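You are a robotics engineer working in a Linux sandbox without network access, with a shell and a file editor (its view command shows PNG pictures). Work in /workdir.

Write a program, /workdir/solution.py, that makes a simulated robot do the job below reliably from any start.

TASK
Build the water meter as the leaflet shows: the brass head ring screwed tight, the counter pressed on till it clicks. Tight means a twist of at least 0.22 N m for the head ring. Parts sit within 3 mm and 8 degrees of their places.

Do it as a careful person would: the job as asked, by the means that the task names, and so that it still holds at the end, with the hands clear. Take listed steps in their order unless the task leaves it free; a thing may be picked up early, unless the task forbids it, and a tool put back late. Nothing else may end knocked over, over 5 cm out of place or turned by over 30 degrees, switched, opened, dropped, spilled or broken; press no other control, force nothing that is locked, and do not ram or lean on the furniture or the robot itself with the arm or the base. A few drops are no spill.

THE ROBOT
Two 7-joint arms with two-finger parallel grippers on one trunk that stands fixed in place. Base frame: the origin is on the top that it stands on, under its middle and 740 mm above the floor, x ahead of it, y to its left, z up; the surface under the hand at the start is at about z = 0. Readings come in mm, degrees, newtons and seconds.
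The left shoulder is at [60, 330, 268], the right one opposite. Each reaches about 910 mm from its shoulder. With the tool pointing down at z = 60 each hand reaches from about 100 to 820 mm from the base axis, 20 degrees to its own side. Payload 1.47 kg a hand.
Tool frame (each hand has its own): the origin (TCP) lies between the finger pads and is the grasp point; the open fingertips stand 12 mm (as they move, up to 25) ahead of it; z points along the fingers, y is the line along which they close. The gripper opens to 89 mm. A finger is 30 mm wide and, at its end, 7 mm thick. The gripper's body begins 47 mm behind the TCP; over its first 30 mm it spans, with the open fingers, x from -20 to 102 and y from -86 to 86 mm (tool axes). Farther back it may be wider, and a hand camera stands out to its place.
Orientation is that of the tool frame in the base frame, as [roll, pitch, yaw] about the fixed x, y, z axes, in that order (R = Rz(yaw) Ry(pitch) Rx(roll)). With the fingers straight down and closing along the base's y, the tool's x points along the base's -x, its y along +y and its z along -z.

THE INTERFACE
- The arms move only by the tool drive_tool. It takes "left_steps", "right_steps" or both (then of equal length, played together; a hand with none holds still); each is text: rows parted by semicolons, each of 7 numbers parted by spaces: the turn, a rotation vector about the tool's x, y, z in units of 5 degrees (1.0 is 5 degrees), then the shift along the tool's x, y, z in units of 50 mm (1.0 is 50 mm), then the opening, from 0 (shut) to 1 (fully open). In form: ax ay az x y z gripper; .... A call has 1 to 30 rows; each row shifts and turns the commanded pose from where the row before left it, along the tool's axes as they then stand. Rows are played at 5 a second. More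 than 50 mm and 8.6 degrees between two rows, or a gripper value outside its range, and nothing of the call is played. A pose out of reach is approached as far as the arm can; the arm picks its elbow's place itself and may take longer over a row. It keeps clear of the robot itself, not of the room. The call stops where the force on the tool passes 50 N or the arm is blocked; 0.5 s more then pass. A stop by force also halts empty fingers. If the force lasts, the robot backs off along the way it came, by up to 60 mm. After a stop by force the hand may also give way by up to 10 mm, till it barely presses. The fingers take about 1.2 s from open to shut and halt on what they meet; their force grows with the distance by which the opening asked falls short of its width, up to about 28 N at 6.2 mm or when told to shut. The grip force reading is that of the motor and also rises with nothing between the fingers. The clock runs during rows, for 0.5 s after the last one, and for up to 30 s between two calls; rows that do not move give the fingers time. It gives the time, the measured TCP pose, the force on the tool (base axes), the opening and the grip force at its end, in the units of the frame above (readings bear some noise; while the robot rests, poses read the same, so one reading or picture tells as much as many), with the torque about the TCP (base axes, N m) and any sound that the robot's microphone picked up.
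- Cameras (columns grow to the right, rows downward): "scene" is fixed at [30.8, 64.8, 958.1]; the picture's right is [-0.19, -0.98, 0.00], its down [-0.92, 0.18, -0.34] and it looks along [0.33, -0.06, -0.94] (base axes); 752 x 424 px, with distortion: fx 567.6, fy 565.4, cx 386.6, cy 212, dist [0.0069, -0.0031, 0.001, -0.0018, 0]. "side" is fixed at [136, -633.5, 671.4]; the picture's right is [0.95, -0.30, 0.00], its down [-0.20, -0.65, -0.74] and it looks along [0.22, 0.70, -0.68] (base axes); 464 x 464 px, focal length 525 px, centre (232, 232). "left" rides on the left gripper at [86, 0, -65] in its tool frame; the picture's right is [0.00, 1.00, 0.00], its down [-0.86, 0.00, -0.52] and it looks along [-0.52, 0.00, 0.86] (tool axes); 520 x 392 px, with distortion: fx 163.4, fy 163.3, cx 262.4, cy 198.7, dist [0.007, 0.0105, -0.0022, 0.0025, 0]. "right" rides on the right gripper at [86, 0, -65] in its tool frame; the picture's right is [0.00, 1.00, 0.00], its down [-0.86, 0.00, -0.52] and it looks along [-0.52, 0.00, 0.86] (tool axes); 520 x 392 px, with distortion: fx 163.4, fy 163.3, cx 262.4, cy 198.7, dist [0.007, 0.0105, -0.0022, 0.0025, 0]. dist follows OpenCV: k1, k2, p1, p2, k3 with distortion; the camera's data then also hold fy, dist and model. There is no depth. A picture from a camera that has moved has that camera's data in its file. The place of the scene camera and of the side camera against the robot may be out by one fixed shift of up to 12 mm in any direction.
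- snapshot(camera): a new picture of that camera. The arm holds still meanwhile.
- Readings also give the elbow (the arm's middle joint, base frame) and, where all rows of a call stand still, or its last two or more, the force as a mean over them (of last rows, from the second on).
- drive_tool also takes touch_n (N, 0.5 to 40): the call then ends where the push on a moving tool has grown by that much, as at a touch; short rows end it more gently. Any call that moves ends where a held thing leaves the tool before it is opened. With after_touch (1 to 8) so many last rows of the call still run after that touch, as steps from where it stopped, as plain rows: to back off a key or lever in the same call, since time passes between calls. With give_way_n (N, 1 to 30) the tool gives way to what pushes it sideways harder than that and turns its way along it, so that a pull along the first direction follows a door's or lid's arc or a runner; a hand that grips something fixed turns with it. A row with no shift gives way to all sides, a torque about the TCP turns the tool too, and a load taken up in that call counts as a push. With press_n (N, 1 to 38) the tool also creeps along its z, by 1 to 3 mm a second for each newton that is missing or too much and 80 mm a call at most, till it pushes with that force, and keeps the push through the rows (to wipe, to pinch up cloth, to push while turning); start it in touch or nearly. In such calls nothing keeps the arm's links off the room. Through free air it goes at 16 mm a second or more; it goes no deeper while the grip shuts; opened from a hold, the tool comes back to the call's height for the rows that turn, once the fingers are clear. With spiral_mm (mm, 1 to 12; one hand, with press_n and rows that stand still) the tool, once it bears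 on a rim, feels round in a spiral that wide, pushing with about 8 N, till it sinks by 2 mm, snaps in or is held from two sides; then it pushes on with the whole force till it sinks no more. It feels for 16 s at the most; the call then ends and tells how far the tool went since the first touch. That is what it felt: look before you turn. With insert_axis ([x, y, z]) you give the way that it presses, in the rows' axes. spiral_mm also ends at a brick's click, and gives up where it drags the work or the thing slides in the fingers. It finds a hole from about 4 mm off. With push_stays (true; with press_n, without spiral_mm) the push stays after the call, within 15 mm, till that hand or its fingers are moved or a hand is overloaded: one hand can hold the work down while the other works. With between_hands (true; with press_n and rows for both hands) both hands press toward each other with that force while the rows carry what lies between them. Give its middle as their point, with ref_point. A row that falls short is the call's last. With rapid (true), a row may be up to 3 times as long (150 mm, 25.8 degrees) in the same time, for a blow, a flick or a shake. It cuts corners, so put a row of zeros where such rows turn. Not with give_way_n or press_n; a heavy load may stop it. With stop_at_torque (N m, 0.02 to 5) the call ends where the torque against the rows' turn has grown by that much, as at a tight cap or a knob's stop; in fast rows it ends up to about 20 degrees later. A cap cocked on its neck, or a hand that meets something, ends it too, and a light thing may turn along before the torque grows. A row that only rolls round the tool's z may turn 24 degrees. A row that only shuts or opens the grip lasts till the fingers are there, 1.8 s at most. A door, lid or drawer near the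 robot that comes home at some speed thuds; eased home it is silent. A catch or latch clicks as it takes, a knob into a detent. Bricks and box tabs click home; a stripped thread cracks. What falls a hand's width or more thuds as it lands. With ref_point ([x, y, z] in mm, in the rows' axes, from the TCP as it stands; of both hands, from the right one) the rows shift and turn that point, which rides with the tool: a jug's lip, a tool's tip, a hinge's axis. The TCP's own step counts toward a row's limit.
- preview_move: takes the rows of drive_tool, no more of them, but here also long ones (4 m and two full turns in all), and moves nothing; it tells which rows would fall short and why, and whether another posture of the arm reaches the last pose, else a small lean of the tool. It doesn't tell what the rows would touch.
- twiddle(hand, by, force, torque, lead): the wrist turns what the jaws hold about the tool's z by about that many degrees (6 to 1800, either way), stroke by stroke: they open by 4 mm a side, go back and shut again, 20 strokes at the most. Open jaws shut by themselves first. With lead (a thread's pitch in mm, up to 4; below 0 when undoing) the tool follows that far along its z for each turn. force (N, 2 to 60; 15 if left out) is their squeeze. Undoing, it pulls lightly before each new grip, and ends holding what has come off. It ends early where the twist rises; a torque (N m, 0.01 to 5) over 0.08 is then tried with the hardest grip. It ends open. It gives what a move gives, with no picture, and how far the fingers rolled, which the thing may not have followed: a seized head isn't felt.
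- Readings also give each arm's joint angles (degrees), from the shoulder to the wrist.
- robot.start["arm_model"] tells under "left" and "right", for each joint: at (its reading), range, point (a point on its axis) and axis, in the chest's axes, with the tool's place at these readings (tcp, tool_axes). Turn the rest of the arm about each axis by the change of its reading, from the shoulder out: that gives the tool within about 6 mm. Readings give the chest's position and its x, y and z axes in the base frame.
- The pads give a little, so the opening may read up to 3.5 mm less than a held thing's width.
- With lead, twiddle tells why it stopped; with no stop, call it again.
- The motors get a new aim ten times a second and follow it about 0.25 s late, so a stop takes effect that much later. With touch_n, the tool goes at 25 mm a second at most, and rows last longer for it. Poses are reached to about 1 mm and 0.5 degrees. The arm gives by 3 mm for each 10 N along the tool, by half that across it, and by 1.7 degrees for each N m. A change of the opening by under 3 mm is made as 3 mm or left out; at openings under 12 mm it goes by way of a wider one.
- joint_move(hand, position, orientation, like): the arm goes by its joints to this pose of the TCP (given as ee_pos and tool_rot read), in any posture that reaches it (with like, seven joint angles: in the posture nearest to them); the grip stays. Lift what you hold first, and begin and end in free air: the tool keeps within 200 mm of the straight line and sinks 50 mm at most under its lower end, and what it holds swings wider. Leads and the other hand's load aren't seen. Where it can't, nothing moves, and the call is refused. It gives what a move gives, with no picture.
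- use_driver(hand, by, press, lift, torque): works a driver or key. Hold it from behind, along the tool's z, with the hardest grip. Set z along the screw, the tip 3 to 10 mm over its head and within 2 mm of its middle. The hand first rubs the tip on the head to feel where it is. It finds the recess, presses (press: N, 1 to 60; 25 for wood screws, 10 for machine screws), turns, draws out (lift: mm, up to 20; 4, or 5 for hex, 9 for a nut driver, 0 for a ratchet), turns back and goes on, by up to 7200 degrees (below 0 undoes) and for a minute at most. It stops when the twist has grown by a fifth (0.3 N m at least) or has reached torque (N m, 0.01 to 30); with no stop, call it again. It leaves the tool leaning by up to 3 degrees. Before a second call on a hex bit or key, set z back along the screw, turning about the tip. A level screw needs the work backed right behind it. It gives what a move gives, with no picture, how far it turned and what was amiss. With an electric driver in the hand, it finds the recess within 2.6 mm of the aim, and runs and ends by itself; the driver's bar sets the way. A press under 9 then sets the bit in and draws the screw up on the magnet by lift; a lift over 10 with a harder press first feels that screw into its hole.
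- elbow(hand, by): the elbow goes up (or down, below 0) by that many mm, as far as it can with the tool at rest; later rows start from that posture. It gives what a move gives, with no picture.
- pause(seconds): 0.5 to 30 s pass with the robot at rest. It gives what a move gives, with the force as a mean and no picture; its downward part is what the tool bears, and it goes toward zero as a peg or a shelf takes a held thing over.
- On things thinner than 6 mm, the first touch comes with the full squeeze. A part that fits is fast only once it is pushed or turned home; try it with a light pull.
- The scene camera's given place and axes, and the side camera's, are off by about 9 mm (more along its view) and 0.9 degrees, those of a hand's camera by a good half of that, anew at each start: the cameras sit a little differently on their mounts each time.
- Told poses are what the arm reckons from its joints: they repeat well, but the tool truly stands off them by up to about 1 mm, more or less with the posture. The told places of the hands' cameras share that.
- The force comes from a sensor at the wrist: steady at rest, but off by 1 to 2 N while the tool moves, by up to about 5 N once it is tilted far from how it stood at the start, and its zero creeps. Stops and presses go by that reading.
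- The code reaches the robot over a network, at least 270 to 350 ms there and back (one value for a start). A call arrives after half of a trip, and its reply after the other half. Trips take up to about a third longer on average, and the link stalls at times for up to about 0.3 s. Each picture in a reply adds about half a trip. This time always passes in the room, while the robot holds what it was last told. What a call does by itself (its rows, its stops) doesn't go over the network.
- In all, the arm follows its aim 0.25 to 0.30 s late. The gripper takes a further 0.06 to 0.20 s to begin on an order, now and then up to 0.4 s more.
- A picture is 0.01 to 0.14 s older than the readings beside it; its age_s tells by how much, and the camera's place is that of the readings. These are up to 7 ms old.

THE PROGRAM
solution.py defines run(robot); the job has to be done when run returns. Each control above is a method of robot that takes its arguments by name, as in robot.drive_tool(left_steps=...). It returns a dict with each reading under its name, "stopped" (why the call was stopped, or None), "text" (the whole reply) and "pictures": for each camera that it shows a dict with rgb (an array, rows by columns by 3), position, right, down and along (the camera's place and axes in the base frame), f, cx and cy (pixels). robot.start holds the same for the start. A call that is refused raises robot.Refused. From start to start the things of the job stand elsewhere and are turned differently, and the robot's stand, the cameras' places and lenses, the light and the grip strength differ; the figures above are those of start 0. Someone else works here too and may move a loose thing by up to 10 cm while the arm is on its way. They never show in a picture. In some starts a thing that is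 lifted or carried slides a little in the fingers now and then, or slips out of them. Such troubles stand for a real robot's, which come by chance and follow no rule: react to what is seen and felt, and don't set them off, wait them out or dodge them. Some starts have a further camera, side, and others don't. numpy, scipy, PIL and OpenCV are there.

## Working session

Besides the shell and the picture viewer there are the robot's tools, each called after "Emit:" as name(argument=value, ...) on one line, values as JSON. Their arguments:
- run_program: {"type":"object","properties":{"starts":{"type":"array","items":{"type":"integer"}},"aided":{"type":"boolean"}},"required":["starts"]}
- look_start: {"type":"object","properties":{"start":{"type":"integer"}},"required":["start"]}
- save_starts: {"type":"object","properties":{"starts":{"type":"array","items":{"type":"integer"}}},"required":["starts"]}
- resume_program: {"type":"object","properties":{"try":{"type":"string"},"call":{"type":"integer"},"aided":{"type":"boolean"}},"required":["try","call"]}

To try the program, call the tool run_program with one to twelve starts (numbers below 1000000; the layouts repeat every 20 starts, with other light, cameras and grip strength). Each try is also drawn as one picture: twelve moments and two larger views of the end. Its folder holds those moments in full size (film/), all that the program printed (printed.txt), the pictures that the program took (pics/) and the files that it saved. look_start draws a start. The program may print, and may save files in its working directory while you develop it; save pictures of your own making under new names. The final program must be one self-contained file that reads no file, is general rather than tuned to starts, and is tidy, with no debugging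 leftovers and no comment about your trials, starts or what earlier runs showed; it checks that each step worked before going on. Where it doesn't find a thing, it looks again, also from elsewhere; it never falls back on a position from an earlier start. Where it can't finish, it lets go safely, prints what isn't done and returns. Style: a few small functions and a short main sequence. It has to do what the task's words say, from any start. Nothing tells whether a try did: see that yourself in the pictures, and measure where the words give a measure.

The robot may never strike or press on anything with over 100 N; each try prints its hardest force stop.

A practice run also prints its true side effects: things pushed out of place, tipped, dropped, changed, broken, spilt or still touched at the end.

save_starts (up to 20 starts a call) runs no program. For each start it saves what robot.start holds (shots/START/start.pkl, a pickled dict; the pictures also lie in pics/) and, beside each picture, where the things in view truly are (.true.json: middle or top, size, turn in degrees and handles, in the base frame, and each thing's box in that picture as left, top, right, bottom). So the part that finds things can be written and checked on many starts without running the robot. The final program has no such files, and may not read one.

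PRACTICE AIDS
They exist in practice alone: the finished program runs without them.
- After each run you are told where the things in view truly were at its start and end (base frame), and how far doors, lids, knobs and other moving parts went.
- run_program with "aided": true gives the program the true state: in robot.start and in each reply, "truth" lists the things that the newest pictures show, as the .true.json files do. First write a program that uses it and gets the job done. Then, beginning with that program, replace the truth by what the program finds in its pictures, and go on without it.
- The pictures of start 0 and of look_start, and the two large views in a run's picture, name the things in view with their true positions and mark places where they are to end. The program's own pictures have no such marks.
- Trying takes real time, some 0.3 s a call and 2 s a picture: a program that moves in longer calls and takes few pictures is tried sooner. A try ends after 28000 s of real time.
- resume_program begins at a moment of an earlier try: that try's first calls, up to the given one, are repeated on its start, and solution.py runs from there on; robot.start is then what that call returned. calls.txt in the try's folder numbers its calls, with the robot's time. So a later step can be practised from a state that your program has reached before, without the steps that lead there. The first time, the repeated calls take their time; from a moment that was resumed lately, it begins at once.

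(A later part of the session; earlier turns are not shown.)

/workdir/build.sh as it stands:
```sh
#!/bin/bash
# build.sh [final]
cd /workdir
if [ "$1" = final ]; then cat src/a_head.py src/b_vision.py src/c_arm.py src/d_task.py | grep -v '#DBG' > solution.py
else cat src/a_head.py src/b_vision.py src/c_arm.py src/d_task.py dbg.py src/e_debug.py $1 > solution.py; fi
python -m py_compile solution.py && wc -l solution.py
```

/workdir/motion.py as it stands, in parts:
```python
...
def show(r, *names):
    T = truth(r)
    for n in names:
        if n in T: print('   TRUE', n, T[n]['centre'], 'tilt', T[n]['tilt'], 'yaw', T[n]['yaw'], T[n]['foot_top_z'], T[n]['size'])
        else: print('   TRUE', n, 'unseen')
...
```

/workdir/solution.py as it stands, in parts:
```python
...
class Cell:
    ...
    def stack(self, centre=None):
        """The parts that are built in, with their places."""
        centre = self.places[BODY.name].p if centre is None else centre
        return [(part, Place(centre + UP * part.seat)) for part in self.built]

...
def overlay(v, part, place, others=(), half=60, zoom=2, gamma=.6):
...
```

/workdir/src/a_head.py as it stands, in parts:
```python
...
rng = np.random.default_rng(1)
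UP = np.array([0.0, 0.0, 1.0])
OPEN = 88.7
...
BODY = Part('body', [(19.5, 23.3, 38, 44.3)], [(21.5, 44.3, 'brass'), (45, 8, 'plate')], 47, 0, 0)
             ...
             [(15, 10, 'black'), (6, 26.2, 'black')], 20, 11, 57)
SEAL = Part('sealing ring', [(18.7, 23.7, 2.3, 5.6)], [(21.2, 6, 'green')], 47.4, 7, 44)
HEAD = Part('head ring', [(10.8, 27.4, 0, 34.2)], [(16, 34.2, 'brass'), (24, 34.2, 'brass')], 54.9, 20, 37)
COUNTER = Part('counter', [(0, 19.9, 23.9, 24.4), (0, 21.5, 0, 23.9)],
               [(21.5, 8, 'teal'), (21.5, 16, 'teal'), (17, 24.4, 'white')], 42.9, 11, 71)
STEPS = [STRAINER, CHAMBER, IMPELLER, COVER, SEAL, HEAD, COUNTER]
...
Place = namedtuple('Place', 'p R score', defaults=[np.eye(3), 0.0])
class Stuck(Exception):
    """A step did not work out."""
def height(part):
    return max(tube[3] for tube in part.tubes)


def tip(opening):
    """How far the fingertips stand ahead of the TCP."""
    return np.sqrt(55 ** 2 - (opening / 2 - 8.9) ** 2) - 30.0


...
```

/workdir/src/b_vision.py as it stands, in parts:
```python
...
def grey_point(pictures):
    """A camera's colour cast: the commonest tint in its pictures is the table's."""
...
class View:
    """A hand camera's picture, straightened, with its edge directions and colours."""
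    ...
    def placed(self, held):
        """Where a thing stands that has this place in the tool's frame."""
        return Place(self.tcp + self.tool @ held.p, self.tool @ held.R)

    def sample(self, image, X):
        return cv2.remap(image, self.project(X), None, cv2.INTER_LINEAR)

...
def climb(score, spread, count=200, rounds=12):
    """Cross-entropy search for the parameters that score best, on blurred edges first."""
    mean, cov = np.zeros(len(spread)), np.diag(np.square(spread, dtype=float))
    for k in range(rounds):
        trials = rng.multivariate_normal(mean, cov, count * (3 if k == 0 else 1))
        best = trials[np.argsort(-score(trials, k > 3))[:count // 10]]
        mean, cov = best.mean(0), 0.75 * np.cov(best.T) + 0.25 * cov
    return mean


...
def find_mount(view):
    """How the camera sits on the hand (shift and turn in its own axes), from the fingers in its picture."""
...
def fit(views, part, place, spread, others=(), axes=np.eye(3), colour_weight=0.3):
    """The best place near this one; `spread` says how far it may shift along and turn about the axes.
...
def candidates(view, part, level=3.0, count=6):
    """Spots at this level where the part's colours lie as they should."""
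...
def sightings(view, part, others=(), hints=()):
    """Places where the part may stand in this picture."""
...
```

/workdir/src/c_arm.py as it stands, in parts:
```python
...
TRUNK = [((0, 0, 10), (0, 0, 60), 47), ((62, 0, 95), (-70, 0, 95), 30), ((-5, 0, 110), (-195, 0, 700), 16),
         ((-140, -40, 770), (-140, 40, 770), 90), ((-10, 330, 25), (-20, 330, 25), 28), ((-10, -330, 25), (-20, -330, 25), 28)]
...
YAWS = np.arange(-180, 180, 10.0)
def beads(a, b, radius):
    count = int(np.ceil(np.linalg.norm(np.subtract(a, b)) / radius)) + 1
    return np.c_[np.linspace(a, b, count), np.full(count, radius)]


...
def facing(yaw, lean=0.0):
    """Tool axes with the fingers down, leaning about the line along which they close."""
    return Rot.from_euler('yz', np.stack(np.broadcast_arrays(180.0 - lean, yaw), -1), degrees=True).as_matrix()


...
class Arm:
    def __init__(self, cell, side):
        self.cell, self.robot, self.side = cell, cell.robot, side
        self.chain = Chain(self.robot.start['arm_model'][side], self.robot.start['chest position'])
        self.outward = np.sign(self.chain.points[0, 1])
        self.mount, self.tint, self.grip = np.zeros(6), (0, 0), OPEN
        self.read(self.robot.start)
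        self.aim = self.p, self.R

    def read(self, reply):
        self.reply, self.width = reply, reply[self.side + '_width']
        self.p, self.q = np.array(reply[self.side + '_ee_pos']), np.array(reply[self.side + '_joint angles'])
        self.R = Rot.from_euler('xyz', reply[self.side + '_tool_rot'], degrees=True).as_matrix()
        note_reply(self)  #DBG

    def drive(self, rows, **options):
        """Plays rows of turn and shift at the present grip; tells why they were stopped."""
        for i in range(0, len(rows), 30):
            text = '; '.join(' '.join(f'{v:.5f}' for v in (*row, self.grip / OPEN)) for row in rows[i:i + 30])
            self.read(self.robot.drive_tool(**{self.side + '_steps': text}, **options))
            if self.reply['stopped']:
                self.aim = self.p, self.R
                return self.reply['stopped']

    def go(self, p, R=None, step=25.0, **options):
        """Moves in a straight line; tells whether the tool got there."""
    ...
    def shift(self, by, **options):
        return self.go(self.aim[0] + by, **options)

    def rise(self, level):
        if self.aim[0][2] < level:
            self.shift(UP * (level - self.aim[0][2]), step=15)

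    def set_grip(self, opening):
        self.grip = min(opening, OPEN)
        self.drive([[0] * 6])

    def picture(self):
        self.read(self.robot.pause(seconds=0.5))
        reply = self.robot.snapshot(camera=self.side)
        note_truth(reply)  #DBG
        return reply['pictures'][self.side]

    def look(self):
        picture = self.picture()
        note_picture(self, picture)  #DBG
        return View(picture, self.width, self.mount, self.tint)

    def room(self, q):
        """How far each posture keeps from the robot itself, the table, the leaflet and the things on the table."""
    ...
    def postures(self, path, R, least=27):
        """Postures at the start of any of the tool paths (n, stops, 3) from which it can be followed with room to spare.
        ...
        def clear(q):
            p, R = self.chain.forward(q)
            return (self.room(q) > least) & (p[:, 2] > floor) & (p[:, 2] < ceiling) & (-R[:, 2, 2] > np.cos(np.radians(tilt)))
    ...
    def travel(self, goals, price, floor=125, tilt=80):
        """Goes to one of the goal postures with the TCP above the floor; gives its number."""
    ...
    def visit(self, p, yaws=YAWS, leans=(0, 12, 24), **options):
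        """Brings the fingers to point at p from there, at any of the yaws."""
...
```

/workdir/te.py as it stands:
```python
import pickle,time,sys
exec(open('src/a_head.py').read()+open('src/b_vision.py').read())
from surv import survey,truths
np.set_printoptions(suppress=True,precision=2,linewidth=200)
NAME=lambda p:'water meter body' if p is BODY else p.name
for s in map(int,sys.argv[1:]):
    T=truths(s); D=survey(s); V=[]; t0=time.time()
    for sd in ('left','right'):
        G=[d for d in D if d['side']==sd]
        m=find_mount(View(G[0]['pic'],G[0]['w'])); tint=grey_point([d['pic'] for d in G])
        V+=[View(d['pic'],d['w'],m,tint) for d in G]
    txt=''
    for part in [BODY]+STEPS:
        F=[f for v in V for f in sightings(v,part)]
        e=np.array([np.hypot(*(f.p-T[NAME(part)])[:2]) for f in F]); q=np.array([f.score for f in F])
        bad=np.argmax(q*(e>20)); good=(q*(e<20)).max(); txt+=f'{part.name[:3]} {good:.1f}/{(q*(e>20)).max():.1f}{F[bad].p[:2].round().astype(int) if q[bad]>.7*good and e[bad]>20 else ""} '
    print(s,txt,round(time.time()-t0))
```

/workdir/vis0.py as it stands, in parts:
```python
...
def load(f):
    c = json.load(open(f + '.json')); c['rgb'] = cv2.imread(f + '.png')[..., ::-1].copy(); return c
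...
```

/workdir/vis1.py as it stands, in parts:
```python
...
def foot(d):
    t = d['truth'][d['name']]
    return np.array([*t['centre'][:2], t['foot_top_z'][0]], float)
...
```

```bash
cd /workdir && cat > tmp/ed.py <<'EOF'
s=open('src/a_head.py').read()
s=s.replace("[(18.7, 23.7, 2.3, 5.6)], [(21.2, 6, 'green')]","[(20, 23.3, 2.7, 2.8), (20, 23.3, 2.8, 7.8)], [(21.6, 7.8, 'green')]")
open('src/a_head.py','w').write(s)
s=open('src/b_vision.py').read()
s=s.replace("""        trials = rng.multivariate_normal(mean, cov, count * (3 if k == 0 else 1))
""","""        trials = np.clip(rng.multivariate_normal(mean, cov, count * (3 if k == 0 else 1)), -limit, limit)
""").replace("""    mean, cov = np.zeros(len(spread)), np.diag(np.square(spread, dtype=float))""","""    mean, cov, limit = np.zeros(len(spread)), np.diag(np.square(spread, dtype=float)), np.multiply(spread, 3)""")
open('src/b_vision.py','w').write(s)
s=open('src/c_arm.py').read()
s=s.replace("self.mount, self.tint, self.grip = np.zeros(6), (0, 0), OPEN","self.mount, self.tint, self.grip, self.held = np.zeros(6), (0, 0), OPEN, None")
s=s.replace('''    def drive(self, rows''','''    def foot(self):
        """Where the foot of the held part is."""
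        return self.p + self.R @ self.held.p

    def drive(self, rows''')
open('src/c_arm.py','w').write(s)
EOF
python tmp/ed.py
cat > src/d_task.py <<'EOF'


# ---------------------------------------------------------------- the job

SURVEY = [(300, 320, 180), (300, 80, 90), (220, 150, 180), (260, 430, 180)]
FOUND, SEEN = 0.55, 0.8
SQUEEZED = 22
RESTS = {SEAL.name: 83, HEAD.name: 41, COUNTER.name: 73}


class Cell:
    """The robot and what it knows of the table."""

    def __init__(self, robot):
        self.robot, self.trunk = robot, np.vstack([beads(*capsule) for capsule in TRUNK])
        self.arms = [Arm(self, 'left'), Arm(self, 'right')]
        self.front, self.centre, self.built, self.places, self.views = 410, np.zeros(3), [BODY], {}, []

    def other(self, arm):
        return self.arms[arm is self.arms[0]]

    def meter(self):
        """What is built so far, as one part, and its place."""
        tubes = [(a, b, low + part.seat, high + part.seat) for part in self.built for a, b, low, high in part.tubes]
        colours = [(r, z + part.seat, colour) for part in self.built for r, z, colour in part.colours[-1:]]
        return BODY._replace(tubes=tubes, colours=BODY.colours[:1] + colours), Place(self.centre)

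    def top(self):
        return height(self.meter()[0])

    def obstacles(self):
        loose = [(*place.p[:2], 25, 30) for place in self.places.values()]
        return np.array(loose + [(*self.centre[:2], self.top() - 25, 28)])

    def free_arm(self, p):
        """The arm on that side of the meter, with the other one out of its way."""
        arm = self.arms[int(p[1] < self.centre[1])]
        park(self.other(arm))
        return arm


def park(arm):
    spot = np.array([290, 490 * arm.outward, 270])
    if np.linalg.norm(arm.p - spot) > 20:
        arm.visit(spot, [90, 135, 180, 225, 270])


def survey(cell, nudge=0):
    """Looks over the whole table with both hands, and sets their cameras' mounts from the fingers."""
    cell.views = []
    for arm in cell.arms:
        park(cell.other(arm))
        arm.set_grip(OPEN)
        pictures = []
        for x, y, yaw in SURVEY:
            arm.visit(np.array([x, y * arm.outward, 200]), [yaw * arm.outward + nudge + d for d in (-10, 0, 10)])
            pictures.append(arm.picture())
        arm.mount = np.median([find_mount(View(picture, arm.width)) for picture in pictures], 0)
        arm.tint = grey_point(pictures)
        cell.views += [View(picture, arm.width, arm.mount, arm.tint) for picture in pictures]
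        log('mount', arm.side, arm.mount, arm.tint)  #DBG


def best(places):
    return max(places, key=lambda place: place.score, default=Place(np.zeros(3)))


def set_up(cell):
    for arm in cell.arms:
        arm.go(np.array([min(arm.p[0], 380), arm.p[1], max(arm.p[2], 280)]))
    survey(cell)
    for part in [BODY] + STEPS:
        cell.places[part.name] = best([place for view in cell.views for place in sightings(view, part)])
        compare('survey', part, cell.places[part.name])  #DBG
    cell.centre = cell.places.pop(BODY.name).p * [1, 1, 0]
    cell.front = max(cell.centre[0] + 135, *[place.p[0] + 35 for place in cell.places.values()])


def find(cell, part):
    """Brings a hand over the loose part; gives that arm, its view and the part's place."""
    for attempt in range(3):
        guesses = [cell.places[part.name]] if attempt == 0 else []
        if attempt:
            survey(cell, 35 * (attempt - 1))
            guesses = sorted((place for view in cell.views for place in sightings(view, part)), key=lambda g: -g.score)[:3]
        for guess in guesses:
            arm = cell.free_arm(guess.p)
            arm.visit(guess.p * [1, 1, 0] + UP * 135)
            view = arm.look()
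            place = best(sightings(view, part, [cell.meter()], [guess.p]))
            compare('find', part, place, [view])  #DBG
            if place.score > FOUND:
                cell.places[part.name] = place
                return arm, view, place
    raise Stuck(f'the {part.name} is not to be found')


def clutter(view, part, place, opening):
    """For each yaw, how much the picture shows (a rim, a neighbour) where the fingers would come down."""
    y = opening / 2 + np.array([-1, 2, 5, 8, 11])
    feet = np.array([(x, side * v, 0) for side in (1, -1) for v in y for x in np.arange(-18, 19, 3)])
    X = feet @ facing(YAWS).transpose(0, 2, 1) + place.p + UP * max(6, height(part) - part.depth)
    return np.linalg.norm(view.sample(view.edges[0], X), axis=-1).mean(1)


def grip_point(part, place, R):
    """Where the TCP has to be, at these tool axes, for the shut fingers to lie on the part."""
    lean = R[..., 2, :1]
    if part is SEAL:
        return place.p + UP * 15 * np.abs(lean) + R[..., 0] * np.clip(30 * lean, -6, 6) * [1, 1, 0] - R[..., 2] * tip(SQUEEZED)
    return place.p + place.R[:, 2] * (height(part) - part.depth) + UP * 7 * np.abs(lean) - R[..., 2] * tip(part.width)


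def approach(cell, arm, view, part, place):
    """Chooses how to take the part and goes to a pose above and beside it; gives the tool's axes."""
    opening = part.width + (9 if part is SEAL else 16)
    arm.set_grip(opening)
    crowded = clutter(view, part, place, opening)
    inward = np.array([250, 150 * arm.outward, 0]) - place.p * [1, 1, 0] + 0.1
    options = []
    for lean in (0, 6, -6, 12, -12, 18, -18, 25):
        R = facing(YAWS, lean)
        p = grip_point(part, place, R)
        for aside, extra in ((55 * inward / np.linalg.norm(inward), 0), (UP * 35, 100)):
            q, k, price = arm.postures(np.stack([p + aside + UP * 62, p + UP * 50, p], 1), R)
            options.append((q, R[k], price + 1500 * crowded[k] + 25 * abs(lean) + extra))
            if len(k) and crowded[k].min() < crowded.min() + 0.05:
                break
        else:
            continue
        break
    q, R, price = map(np.concatenate, zip(*options))
    chosen = arm.travel(q, price, floor=115)
    log('approach', arm.side, 'lean', lean, 'clutter', crowded.min().round(2), crowded.max().round(2), 'price', price[chosen].round(), R[chosen][:, 2], 'room', arm.room(arm.q[None]))  #DBG
    return R[chosen]


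def measure(cell, views, part, place):
    """The place of a loose part from several pictures; it is taken to be level unless a tilt fits clearly better."""
    others = [cell.meter()]
    level = fit(views, part, Place(place.p), [2.5, 2.5, 2.5, 0, 0], others)
    tilted = fit(views, part, level, [1.5, 1.5, 1.5, 6, 6], others)
    place = tilted if tilted.score > 1.2 * level.score else level
    each = [fit([view], part, place, [0.4, 0.4, 0, 0, 0], others).score for view in views]
    compare('level', part, level, views, np.round(each, 2), round(tilted.score / level.score, 2))  #DBG
    if place is tilted: compare('tilted', part, tilted)  #DBG
    if min(each) < SEEN:
        raise Stuck(f'the {part.name} has moved')
    cell.places[part.name] = place
    return place


def pick(cell, part):
    """Takes the part; gives the arm that holds it."""
    arm, view, place = find(cell, part)
    R = approach(cell, arm, view, part, place)
    views = [arm.look()]
    arm.go(grip_point(part, place, R) + UP * 50, R)
    views.append(arm.look())
    place = measure(cell, views, part, place)
    goal = grip_point(part, place, R) + arm.aim[0] - views[1].tcp
    arm.go(goal + UP * 35)
    arm.go(goal - UP * 9 * (part is SEAL), step=2.5, touch_n=3)
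    log('down', (arm.p - goal).round(1))  #DBG
    if arm.p[2] > goal[2] + 1.5 * (part is not SEAL):
        raise Stuck(f'the fingers met something on the way to the {part.name}')
    if part is SEAL:
        arm.shift(UP * 2.5)
    view = arm.look()
    place = measure(cell, views + [view], part, place)
    mark('grip', cell, part)  #DBG
    arm.set_grip(0)
    arm.set_grip(0)
    arm.held = Place((place.p - view.tcp) @ view.tool * [1, 0, 1], view.tool.T @ place.R)
    arm.shift(UP * (max(cell.top(), 55) + 15 - place.p[2]), step=10)
    check_grip(arm, part)
    return arm


def check_grip(arm, part):
    if not (12 < arm.width < 35 if part is SEAL else abs(arm.width - part.width) < 4.5):
        arm.held = None
        raise Stuck(f'the {part.name} slipped out')


def in_hand(arm, view, part):
    """Checks that the part is still held, and follows it if it has slid; gives its place."""
    check_grip(arm, part)
    if part is SEAL:
        compare('seal', part, view.placed(arm.held), [view])  #DBG
        return view.placed(arm.held)
    same = fit([view], part, view.placed(arm.held), [0.4, 0.4, 0, 0, 0], axes=view.tool)
    slid = fit([view], part, view.placed(arm.held), [3, 0.4, 4, 0, 7], axes=view.tool)
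    compare('same', part, same, [view]); compare('slid', part, slid, [view])  #DBG
    now = slid if slid.score > 1.3 * same.score else same
    arm.held = Place((now.p - view.tcp) @ view.tool, view.tool.T @ now.R)
    return now


def find_meter(cell, view, others=()):
    """Finds the axis of what is built so far, and searches the picture if it is not where it was."""
    meter, place = cell.meter()
    found = fit([view], meter, place, [2, 2, 0, 0, 0], others)
    compare('meter', BODY, found, [view], model=meter)  #DBG
    if found.score < SEEN:
        spots = [spot * [1, 1, 0] for part in (BODY, cell.built[-1]) for spot in candidates(view, part, part.seat)]
        found = best([fit([view], meter, Place(spot), [4, 4, 0, 0, 0], others) for spot in spots])
        compare('meter2', BODY, found, [view], model=meter)  #DBG
    if found.score < SEEN:
        raise Stuck('the meter is not to be seen')
    cell.centre = found.p


def carry(cell, arm, spot, back=0):
    """Brings the held part, upright, over the spot, or so far short of it that the camera sees the spot."""
    R = facing(YAWS, np.degrees(np.arctan2(-arm.held.R[0, 2], -arm.held.R[2, 2])))
    down = spot - R @ arm.held.p
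    over = down + UP * (max(cell.top(), 55) + 15 - spot[2])
    q, _, price = arm.postures(np.stack([over - R[:, :, 0] * [back, back, 0], over, down], 1), R)
    arm.travel(q, price, floor=over[0, 2] - 8, tilt=35)


def lower(arm, part, level):
    """Lowers the held part till it touches, feeling for the way in if it meets a rim; tells whether it got home."""
    def miss():
        check_grip(arm, part)
        log('   miss', (arm.foot()[2] - level).round(1))  #DBG
        return arm.foot()[2] - level
    arm.shift(-UP * (miss() + 7), step=2, touch_n=1.5 if part is SEAL else 3)
    if miss() > 3 and part is not SEAL:
        arm.drive([[0] * 6] * 3, press_n=6, spiral_mm=4, insert_axis=(-arm.R[2]).tolist())
    return abs(miss()) < 5


def insert(cell, arm, part):
    """Lines the part up with the meter by sight and sets it in."""
    for _ in range(4):
        carry(cell, arm, cell.centre + UP * part.seat, back=40)
        view = arm.look()
        now = in_hand(arm, view, part)
        find_meter(cell, view, [(part, now)])
        step = cell.centre + UP * (cell.top() + 5) - now.p
        if np.hypot(*step[:2]) < 60 and now.R[2, 2] > 0.998:
            arm.shift(step)
            mark('lower', cell, part)  #DBG
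            if lower(arm, part, RESTS.get(part.name, part.seat)):
                return
            arm.shift(UP * (cell.top() + 15 - arm.foot()[2]), step=5)
    raise Stuck(f'the {part.name} does not go in')


def release(cell, arm, part):
    arm.set_grip(part.width + (8 if part is SEAL else 12))
    arm.held = None
    arm.rise(cell.top() + 70)


def tighten(cell, arm):
    R = facing(YAWS)
    p = cell.centre + UP * (HEAD.seat + height(HEAD) - 15 + tip(HEAD.width))
    q, _, price = arm.postures(np.tile([p + UP * 50, p], (len(R), 1, 1)), R)
    arm.travel(q, price + np.abs(q[:, 6]), floor=110)
    view = arm.look()
    ring = fit([view], HEAD, Place(cell.centre + UP * 41), [2, 2, 0, 0, 0])
    compare('ring', HEAD, ring, [view])  #DBG
    arm.shift(ring.p * [1, 1, 0] + UP * p[2] - view.tcp, step=4, touch_n=4)
    arm.read(cell.robot.twiddle(hand=arm.side, by=1500, force=20, torque=0.35, lead=1.25))
    arm.aim = arm.p, arm.R


def build(cell, part):
    mark('build', cell, part)  #DBG
    arm = pick(cell, part)
    insert(cell, arm, part)
    if part is COUNTER:
        arm.drive([[0] * 6] * 8, press_n=25, insert_axis=(-arm.R[2]).tolist())
    release(cell, arm, part)
    if part is HEAD:
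        tighten(cell, arm)
        release(cell, arm, part)
    view = arm.look()
    seated = fit([view], part, Place(cell.centre + UP * part.seat), [0.6, 0.6, 0.6, 0, 0], [cell.meter()])
    compare('seated', part, seated, [view])  #DBG
    seated = fit([view], part, Place(cell.centre + UP * (part.seat + 5)), [2, 2, 6, 8, 8], [cell.meter()])
    compare('free', part, seated, [view])  #DBG
    cell.built.append(part)
    del cell.places[part.name]


def recover(cell, part):
    """Sets a part that is still held back where it stood, and lifts the hands."""
    for arm in cell.arms:
        if arm.held:
            carry(cell, arm, cell.places[part.name].p)
            arm.shift(cell.places[part.name].p - UP * 10 - arm.foot(), step=2.5, touch_n=3)
            release(cell, arm, part)
        arm.rise(130)


def run(robot):
    cell = Cell(robot)
    set_up(cell)
    for part in STEPS:
        for attempt in range(3):
            try:
                build(cell, part)
                break
            except Stuck as trouble:
                log('STUCK', trouble)  #DBG
                recover(cell, part)
        else:
            return
    for arm in cell.arms:
        park(arm)
EOF
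cat > src/e_debug.py <<'EOF'
import pickle, time
np.set_printoptions(suppress=True, precision=2, linewidth=200)
TRUTH, SHOTS, CLOCK = {}, [], [0]
def log(*a):
    with open('log.txt', 'a') as f: print(*a, file=f)
def note_reply(arm):
    r = arm.reply; CLOCK[0] = r.get('clock')
    ex = {k: r[k] for k in ('stopped', 'heard', 'fingers rolled', 'strokes') if r.get(k)}
    if r.get('truth'): note_truth(r)
    if ex: log('   *', r.get('clock'), arm.side, arm.p.round(1), 'w', arm.width, 'F', r[arm.side + '_ft_force'], str(ex).replace('the force on the tool changed by as much as was asked', 'touch').split('; the commanded')[0].replace("{'stopped': ", '')[:200])
def note_truth(reply):
    TRUTH.clear(); TRUTH.update({t['name']: t for t in reply.get('truth', [])})
def note_picture(arm, picture):
    SHOTS.append(dict(pic=picture, w=arm.width, mount=arm.mount, tint=arm.tint, truth=dict(TRUTH), side=arm.side, aim=arm.aim))
    pickle.dump(SHOTS[-1], open(f'v{len(SHOTS):03d}.pkl', 'wb')); SHOTS[-1] = None
def compare(tag, part, place, views=(), *extra, model=None):
    t = TRUTH.get('water meter body' if part is BODY else part.name)
    mid = place.p + place.R[:, 2] * (22 if part is BODY else height(part) / 2)
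    txt = f"err {(mid - t['centre']).round(1)} tt {t['tilt']}" if t else ''
    log(f'v{len(SHOTS):03d} {tag:7s}{part.name[:9]:10s} q {place.score:.2f} p {place.p.round(1)} t {np.degrees(np.arccos(np.clip(place.R[2, 2], -1, 1))):.0f}', txt, *extra)
    for i, v in enumerate(views):
        cv2.imwrite(f'o{len(SHOTS):03d}_{tag}{i}.jpg', overlay(v, model or part, place, half=90, zoom=1.5))
def mark(tag, cell, part):
    log('== mark', tag, part.name, CLOCK[0])
    state = dict(clock=CLOCK[0], front=cell.front, centre=cell.centre, built=len(cell.built), places={k: tuple(v) for k, v in cell.places.items()},
                 arms=[(a.mount, a.tint, a.grip, a.held and tuple(a.held), a.aim) for a in cell.arms])
    pickle.dump(state, open(f'state_{tag}_{STEPS.index(part)}_{CLOCK[0]:.0f}.pkl', 'wb'))
def restore(robot, state):
    cell = Cell(robot); cell.front, cell.centre = state['front'], state['centre']
    cell.built = ([BODY] + STEPS)[:state['built']]; cell.places = {k: Place(*v) for k, v in state['places'].items()}
    for a, (mount, tint, grip, held, aim) in zip(cell.arms, state['arms']):
        a.mount, a.tint, a.grip, a.held, a.aim = mount, tint, grip, held and Place(*held), aim
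    return cell
def truly(arm, part, tag=''):
    arm.picture(); t = TRUTH.get(part.name)
    log('   true', tag, t and (t['centre'], t['foot_top_z'], t['tilt']), 'tcp', arm.p.round(1), 'w', arm.width, arm.reply[arm.side + '_gripper_force'])
EOF
cat > res.py <<'EOF'
# res.py RUN TAG INDEX extra.py  -> builds solution.py with STATE, prints the call to resume from
import sys,glob,pickle,re,subprocess
run,tag,idx,extra=sys.argv[1:5]
f=sorted(glob.glob(f'runs/{run}/state_{tag}_{idx}_*.pkl'))[int(sys.argv[5]) if len(sys.argv)>5 else 0]; st=pickle.load(open(f,'rb'))
open('tmp/extra.py','w').write(f'STATE = pickle.loads({pickle.dumps(st)!r})\n'+open(extra).read())
subprocess.run(['./build.sh','tmp/extra.py'])
for l in open(f'runs/{run}/calls.txt'):
    if re.search(rf"\b{st['clock']:.1f}\b",l[:40]): print(st['clock'],l[:120].rstrip())
EOF
./build.sh; head -5 runs/032_start11/calls.txt | cut -c1-200; python te.py 0 1 2 3 16
```

```text
882 solution.py
1 1.3 s drive_tool
2 2.7 s drive_tool
3 5.8 s joint_move
4 6.8 s drive_tool
5 9.6 s joint_move
0 bod 1.6/0.5 str 1.9/0.6 mea 2.1/0.2 imp 1.6/0.3 cha 2.6/1.0 sea 2.5/0.1 hea 3.6/0.6 cou 2.6/0.3  19
1 bod 1.4/0.4 str 1.2/0.6 mea 1.6/0.1 imp 1.2/0.2 cha 2.6/0.8 sea 1.9/0.2 hea 3.2/0.7 cou 2.4/0.2  19
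2 bod 1.6/0.4 str 1.7/0.5 mea 1.7/0.2 imp 1.1/0.2 cha 2.2/0.9 sea 2.1/0.2 hea 2.6/0.7 cou 2.5/0.2  18
3 bod 1.8/0.4 str 2.0/0.6 mea 2.0/0.1 imp 1.3/0.3 cha 2.3/1.0 sea 2.4/0.2 hea 3.3/0.9 cou 2.5/0.2  18
16 bod 1.7/0.5 str 1.0/0.9[ 348 -385] mea 1.8/0.1 imp 1.7/0.2 cha 2.5/0.8 sea 2.1/0.1 hea 2.7/0.7 cou 2.5/0.2  20
```

Emit:
run_program(starts=[11,9,5], aided=true)

```text
start 11: the program ran to its end; ended at 599 s after 292 calls; force stops 0; side effects: none; picture: runs/033_start11/film.png
truly, at the start (base frame, mm): water meter body middle [290.0, 9.0, 22.0], turned -165.0 degrees; strainer basket middle [250.0, 194.0, 22.0], turned 69.0 degrees; measuring chamber middle [345.0, 324.0, 26.0], turned -100.0 degrees; impeller middle [204.0, 234.0, 29.0], turned -10.0 degrees; chamber cover middle [329.0, 180.0, 18.0], turned -94.0 degrees; sealing ring middle [240.0, -321.0, 9.0], turned -76.0 degrees; head ring middle [385.0, -365.0, 22.0], turned 18.0 degrees; counter middle [363.0, -234.0, 17.0], turned -63.0 degrees; water meter leaflet middle [579.0, 24.0, 133.0], turned -90.0 degrees; meter insert tray middle [293.0, 238.0, 6.0], turned -94.0 degrees; meter head tray middle [302.0, -296.0, 6.0], turned -78.0 degrees
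truly, at the end (base frame, mm): water meter body middle [290.0, 9.0, 22.0], turned -165.0 degrees; strainer basket middle [290.0, 9.0, 37.0], turned 78.0 degrees; measuring chamber middle [290.0, 10.0, 42.0], turned -139.0 degrees; impeller middle [290.0, 10.0, 50.0], turned -37.0 degrees; chamber cover middle [291.0, 10.0, 70.0], turned -169.0 degrees; sealing ring middle [290.0, 9.0, 48.0], turned -70.0 degrees; head ring middle [290.0, 9.0, 55.0], turned 146.0 degrees; counter middle [291.0, 10.0, 85.0], turned 92.0 degrees; meter head tray middle [302.0, -296.0, 6.0], turned -78.0 degrees; meter insert tray middle [293.0, 238.0, 6.0], turned -94.0 degrees

start 9: the program ran to its end; ended at 659 s after 322 calls; force stops 0; side effects: none; picture: runs/033_start9/film.png
truly, at the start (base frame, mm): water meter body middle [262.0, -160.0, 22.0], turned -179.0 degrees; strainer basket middle [81.0, 108.0, 17.0], turned 79.0 degrees; measuring chamber middle [220.0, 69.0, 26.0], turned 15.0 degrees; impeller middle [173.0, 37.0, 29.0], turned 81.0 degrees; chamber cover middle [284.0, 15.0, 18.0], turned -132.0 degrees; sealing ring middle [56.0, -421.0, 4.0], turned 45.0 degrees; head ring middle [297.0, -463.0, 22.0], turned 103.0 degrees; counter middle [246.0, -379.0, 17.0], turned -112.0 degrees; water meter leaflet middle [515.0, -164.0, 133.0], turned -89.0 degrees; meter insert tray middle [210.0, 39.0, 6.0], turned -90.0 degrees
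truly, at the end (base frame, mm): water meter body middle [262.0, -160.0, 22.0], turned -179.0 degrees; strainer basket middle [262.0, -161.0, 37.0], turned 167.0 degrees; measuring chamber middle [261.0, -161.0, 42.0], turned 18.0 degrees; impeller middle [261.0, -161.0, 50.0], turned 65.0 degrees; chamber cover middle [261.0, -161.0, 70.0], turned 118.0 degrees; sealing ring middle [260.0, -164.0, 62.0], turned -18.0 degrees; head ring middle [300.0, -466.0, 22.0], turned 94.0 degrees; counter middle [246.0, -379.0, 17.0], turned -112.0 degrees; meter head tray middle [237.0, -449.0, 6.0], turned -95.0 degrees; water meter leaflet middle [515.0, -164.0, 133.0], turned -89.0 degrees

start 5: the program ran to its end; ended at 747 s after 420 calls; force stops 1, the hardest at 54 N; side effects: none; picture: runs/033_start5/film.png
truly, at the start (base frame, mm): water meter body middle [267.0, -72.0, 22.0], turned -34.0 degrees; strainer basket middle [129.0, 239.0, 17.0], turned -65.0 degrees; measuring chamber middle [281.0, 209.0, 26.0], turned -171.0 degrees; impeller middle [227.0, 238.0, 29.0], turned -73.0 degrees; chamber cover middle [312.0, 134.0, 18.0], turned 110.0 degrees; sealing ring middle [161.0, -328.0, 9.0], turned -107.0 degrees; head ring middle [242.0, -224.0, 22.0], turned 109.0 degrees; counter middle [279.0, -381.0, 17.0], turned 77.0 degrees; water meter leaflet middle [553.0, -119.0, 133.0], turned -94.0 degrees; meter insert tray middle [286.0, 162.0, 6.0], turned -89.0 degrees; meter head tray middle [241.0, -313.0, 6.0], turned -93.0 degrees
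truly, at the end (base frame, mm): water meter body middle [267.0, -71.0, 22.0], turned -34.0 degrees; strainer basket middle [267.0, -72.0, 37.0], turned 145.0 degrees; measuring chamber middle [266.0, -72.0, 43.0], turned -125.0 degrees; impeller middle [267.0, -72.0, 50.0], turned -91.0 degrees; chamber cover middle [267.0, 27.0, 14.0], turned -102.0 degrees; sealing ring middle [341.0, -281.0, 14.0], turned 120.0 degrees; head ring middle [258.0, -202.0, 22.0], turned 118.0 degrees; counter middle [275.0, -348.0, 17.0], turned 72.0 degrees; meter head tray middle [243.0, -276.0, 6.0], turned -98.0 degrees; water meter leaflet middle [553.0, -119.0, 133.0], turned -94.0 degrees; meter insert tray middle [286.0, 162.0, 6.0], turned -89.0 degrees
```

```bash
cd /workdir && cat > show.sh <<'EOF'
#!/bin/bash
# show.sh RUNGLOB [exclude regex]
for d in runs/$1*; do echo "#### $d"; grep -v -E "${2:-survey|mount|mark|free|approach|find|down}" $d/log.txt | sed -E 's/ +/ /g; s/stopped in row [0-9]+ \((left|right) hand\): //; s/ F \[[^]]*\]//' | cut -c1-150; done
EOF
chmod +x show.sh; ./show.sh 033_start11
```

```text
#### runs/033_start11
v003 level strainer q 0.94 p [249.4 195.5 3.2] t 0 err [-37.6 -35.5 -2.1] tt 0 [1.67 0.22] 1.11
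STUCK the strainer basket has moved
v006 level strainer q 1.64 p [286.9 230.8 6.3] t 0 err [-0.1 -0.2 0.9] tt 0 [1.58 1.68] 0.96
v007 level strainer q 1.55 p [287.1 230.9 5.8] t 0 err [ 0.1 -0.1 0.5] tt 0 [1.59 1.68 1.61] 1.01
v008 same strainer q 1.25 p [282.1 47.2 70.4] t 0 err [0.2 0.1 1.1] tt 0
v008 slid strainer q 1.32 p [281.8 47.8 70.2] t 0 err [-0.1 0.6 0.8] tt 0
v008 meter body q 1.97 p [290.6 9.8 0. ] t 0 err [0.6 0.8 0. ] tt 0
 miss 28.9
 * 123.5 left [290.5 10.1 71.1] w 36.9 "touch
 miss 0.7
 miss 0.7
v009 seated strainer q 1.25 p [290.9 11.1 19.2] t 0 err [ 0.9 1.1 -1.1] tt 0
v012 level measuring q 1.75 p [345.2 324.3 5.3] t 0 err [0.2 0.3 0.2] tt 0 [1.59 1.47] 1.0
v013 level measuring q 1.74 p [345.3 324.3 5.4] t 0 err [0.3 0.3 0.3] tt 0 [1.61 1.46 1.52] 1.0
v014 same measuring q 1.94 p [270.6 44.2 70.2] t 1 err [-0.3 0.1 1.1] tt 0
v014 slid measuring q 2.15 p [270.5 44. 70. ] t 1 err [-0.3 -0.2 0.9] tt 0
v014 meter body q 1.83 p [290.8 9.6 0. ] t 0 err [0.8 0.6 0. ] tt 0
 miss 35.7
 * 166.8 left [291.2 8.8 80.2] w 31.2 "touch
 miss 0.2
 miss 0.2
v015 seated measuring q 1.05 p [290.6 11.3 21. ] t 0 err [ 0.6 1.3 -1.1] tt 0
v018 level impeller q 1.49 p [204.7 234.3 6.5] t 0 err [0.7 0.3 0.9] tt 0 [1.24 1.75] 1.03
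v019 level impeller q 1.53 p [204.4 234.2 5.2] t 0 err [ 0.4 0.2 -0.4] tt 0 [1.27 1.76 1.93] 1.02
v020 same impeller q 1.27 p [256.4 -10. 78.6] t 1 err [ 0.5 -0.1 0. ] tt 1
v020 slid impeller q 1.29 p [254.1 -11.4 79.1] t 4 err [-0.3 -0.6 0.5] tt 1
v020 meter body q 1.27 p [290.6 9.3 0. ] t 0 err [0.6 0.3 0. ] tt 0
 miss 43.3
 * 215.7 left [290.8 9.3 90.4] w 10.9 "touch
 miss 0.7
 miss 0.7
v021 seated impeller q 0.62 p [291.3 9.1 27.2] t 0 err [0.3 0.1 0.6] tt 1
v024 level chamber c q 2.05 p [328.9 180.4 5.7] t 0 err [-0.1 0.4 0.8] tt 0 [2.2 1.9] 1.01
v025 level chamber c q 1.97 p [328.9 180.4 5.5] t 0 err [-0.1 0.4 0.6] tt 0 [2.21 1.89 1.81] 1.01
v026 same chamber c q 1.67 p [265.3 39.8 87.6] t 1 err [0.3 0.8 0.7] tt 0
v026 slid chamber c q 1.76 p [263.6 41.2 87.4] t 7 err [-0.4 1. 0.4] tt 0
v026 meter body q 1.19 p [290.7 9.8 0. ] t 0 err [0.7 0.8 0. ] tt 0
 miss 20.5
 * 257.4 left [290.1 9.6 98.4] w 20.0 "touch
 miss 0.3
 miss 0.3
v027 seated chamber c q 1.54 p [290.6 9.2 57.9] t 0 err [0.6 0.2 1. ] tt 0
v030 level sealing r q 2.11 p [ 239.5 -320.7 5.9] t 0 err [-0.5 0.3 0.8] tt 0 [2.24 2. ] 1.0
 * 313.4 right [ 239.9 -321. 26.7] w 56.7 "touch
v031 level sealing r q 1.75 p [ 239.6 -320.7 6.3] t 0 err [-0.4 0.3 1.2] tt 0 [2.25 1.99 1.05] 1.01
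v032 seal sealing r q 0.00 p [250.5 10. 98.1] t 0 err [ 0.5 -0. -1. ] tt 0
v032 meter body q 1.07 p [289.5 9.2 0. ] t 0 err [-0.5 0.2 0. ] tt 0
 miss 5.5
 * 333.6 right [290. 9.5 103.4] w 21.3 "touch
 miss -2.2
 miss -2.2
v033 seated sealing r q 0.98 p [287.7 11. 45.3] t 0 err [ -2.3 -2. -13.8] tt 33
v036 level head ring q 2.19 p [ 383.8 -363.8 5. ] t 0 err [-1.2 1.2 0.1] tt 0 [2.68 2.03] 1.02
v037 level head ring q 2.10 p [ 383.6 -364.2 5.4] t 0 err [-1.4 0.8 0.5] tt 0 [2.64 1.94 1.93] 1.0
v038 same head ring q 2.36 p [275. -27.9 98.1] t 1 err [-1.1 -0.9 0.2] tt 0
v038 slid head ring q 2.60 p [274.9 -28.6 97.4] t 1 err [-1.2 -1.5 -0.5] tt 0
v038 meter body q 0.98 p [289.5 9.7 0. ] t 0 err [-0.5 0.7 0. ] tt 0
 miss 46.6
 * 378.7 right [290.5 9.6 98.8] w 54.1 "touch
 miss 22.1
 * 385.1 right [290. 12. 84.9] w 54.1 'it sank and bears again, or is held from two sides
 miss 8.2
v039 same head ring q 2.33 p [275.7 -27.5 98. ] t 1 err [-1.4 -0.4 0.1] tt 0
v039 slid head ring q 2.55 p [275.5 -28.1 97.2] t 1 err [-1.6 -1.1 -0.7] tt 0
v039 meter body q 0.92 p [289.6 10. 0. ] t 0 err [-0.4 1. 0. ] tt 0
 miss 47.2
 * 397.5 right [289.8 10.5 97.9] w 54.1 "touch
 miss 21.2
 * 403.5 right [288.3 12. 86.4] w 54.1 'it sank and bears again, or is held from two sides
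 miss 9.7
v040 same head ring q 2.36 p [275.7 -26.9 97.9] t 1 err [-1.4 -0.8 0. ] tt 0
v040 slid head ring q 2.58 p [275.5 -27.5 97.3] t 1 err [-1.6 -1.5 -0.6] tt 0
v040 meter body q 0.85 p [287.6 10.4 0. ] t 0 err [-2.4 1.4 0. ] tt 0
 miss 47.0
 * 415.8 right [288.6 10.3 98. ] w 54.1 "touch
 miss 21.3
 * 420.0 right [288.5 11.5 84.2] w 54.1 'it sank and bears again, or is held from two sides
 miss 7.5
v041 same head ring q 2.49 p [280.5 -28.8 98.3] t 1 err [-1.6 -0.7 0.4] tt 0
v041 slid head ring q 2.75 p [280.5 -29.5 97.6] t 1 err [-1.6 -1.4 -0.3] tt 0
v041 meter body q 0.83 p [287.7 9.7 0. ] t 0 err [-2.3 0.7 0. ] tt 0
 miss 46.5
 * 432.5 right [287.7 10.4 93.8] w 54.1 "touch
 miss 17.1
 miss 3.5
v042 ring head ring q 1.65 p [288.1 11.7 41. ] t 0 err [-1.9 1.7 -1.9] tt 5
 * 531.1 right [289.7 8.8 71.9] w 68.9 {'fingers rolled': 1090.0, 'strokes': 7}
v043 seated head ring q 2.21 p [289.3 8.3 37. ] t 0 err [-0.7 -0.7 -0.9] tt 0
v046 level counter q 2.54 p [ 363.3 -233.3 4.8] t 0 err [ 0.3 0.7 -0. ] tt 0 [2.59 2.7 ] 1.01
v047 level counter q 2.34 p [ 363.2 -233.4 5.4] t 0 err [0.2 0.6 0.6] tt 0 [2.54 2.63 2.09] 1.01
v048 same counter q 2.40 p [247.8 2.7 98.3] t 0 err [-2.2 -0.3 0.5] tt 0
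v048 slid counter q 2.41 p [247.9 2.8 98.3] t 0 err [-2.1 -0.2 0.5] tt 0
v048 meter body q 1.54 p [289.3 9.3 0. ] t 0 err [-0.7 0.3 0. ] tt 0
 miss 14.9
 * 578.3 right [289.1 9.1 109.7] w 42.4 "touch
 miss -0.2
 miss -0.2
v049 seated counter q 2.17 p [287.8 9.3 71.1] t 0 err [-3.2 -0.7 -1.7] tt 0
```

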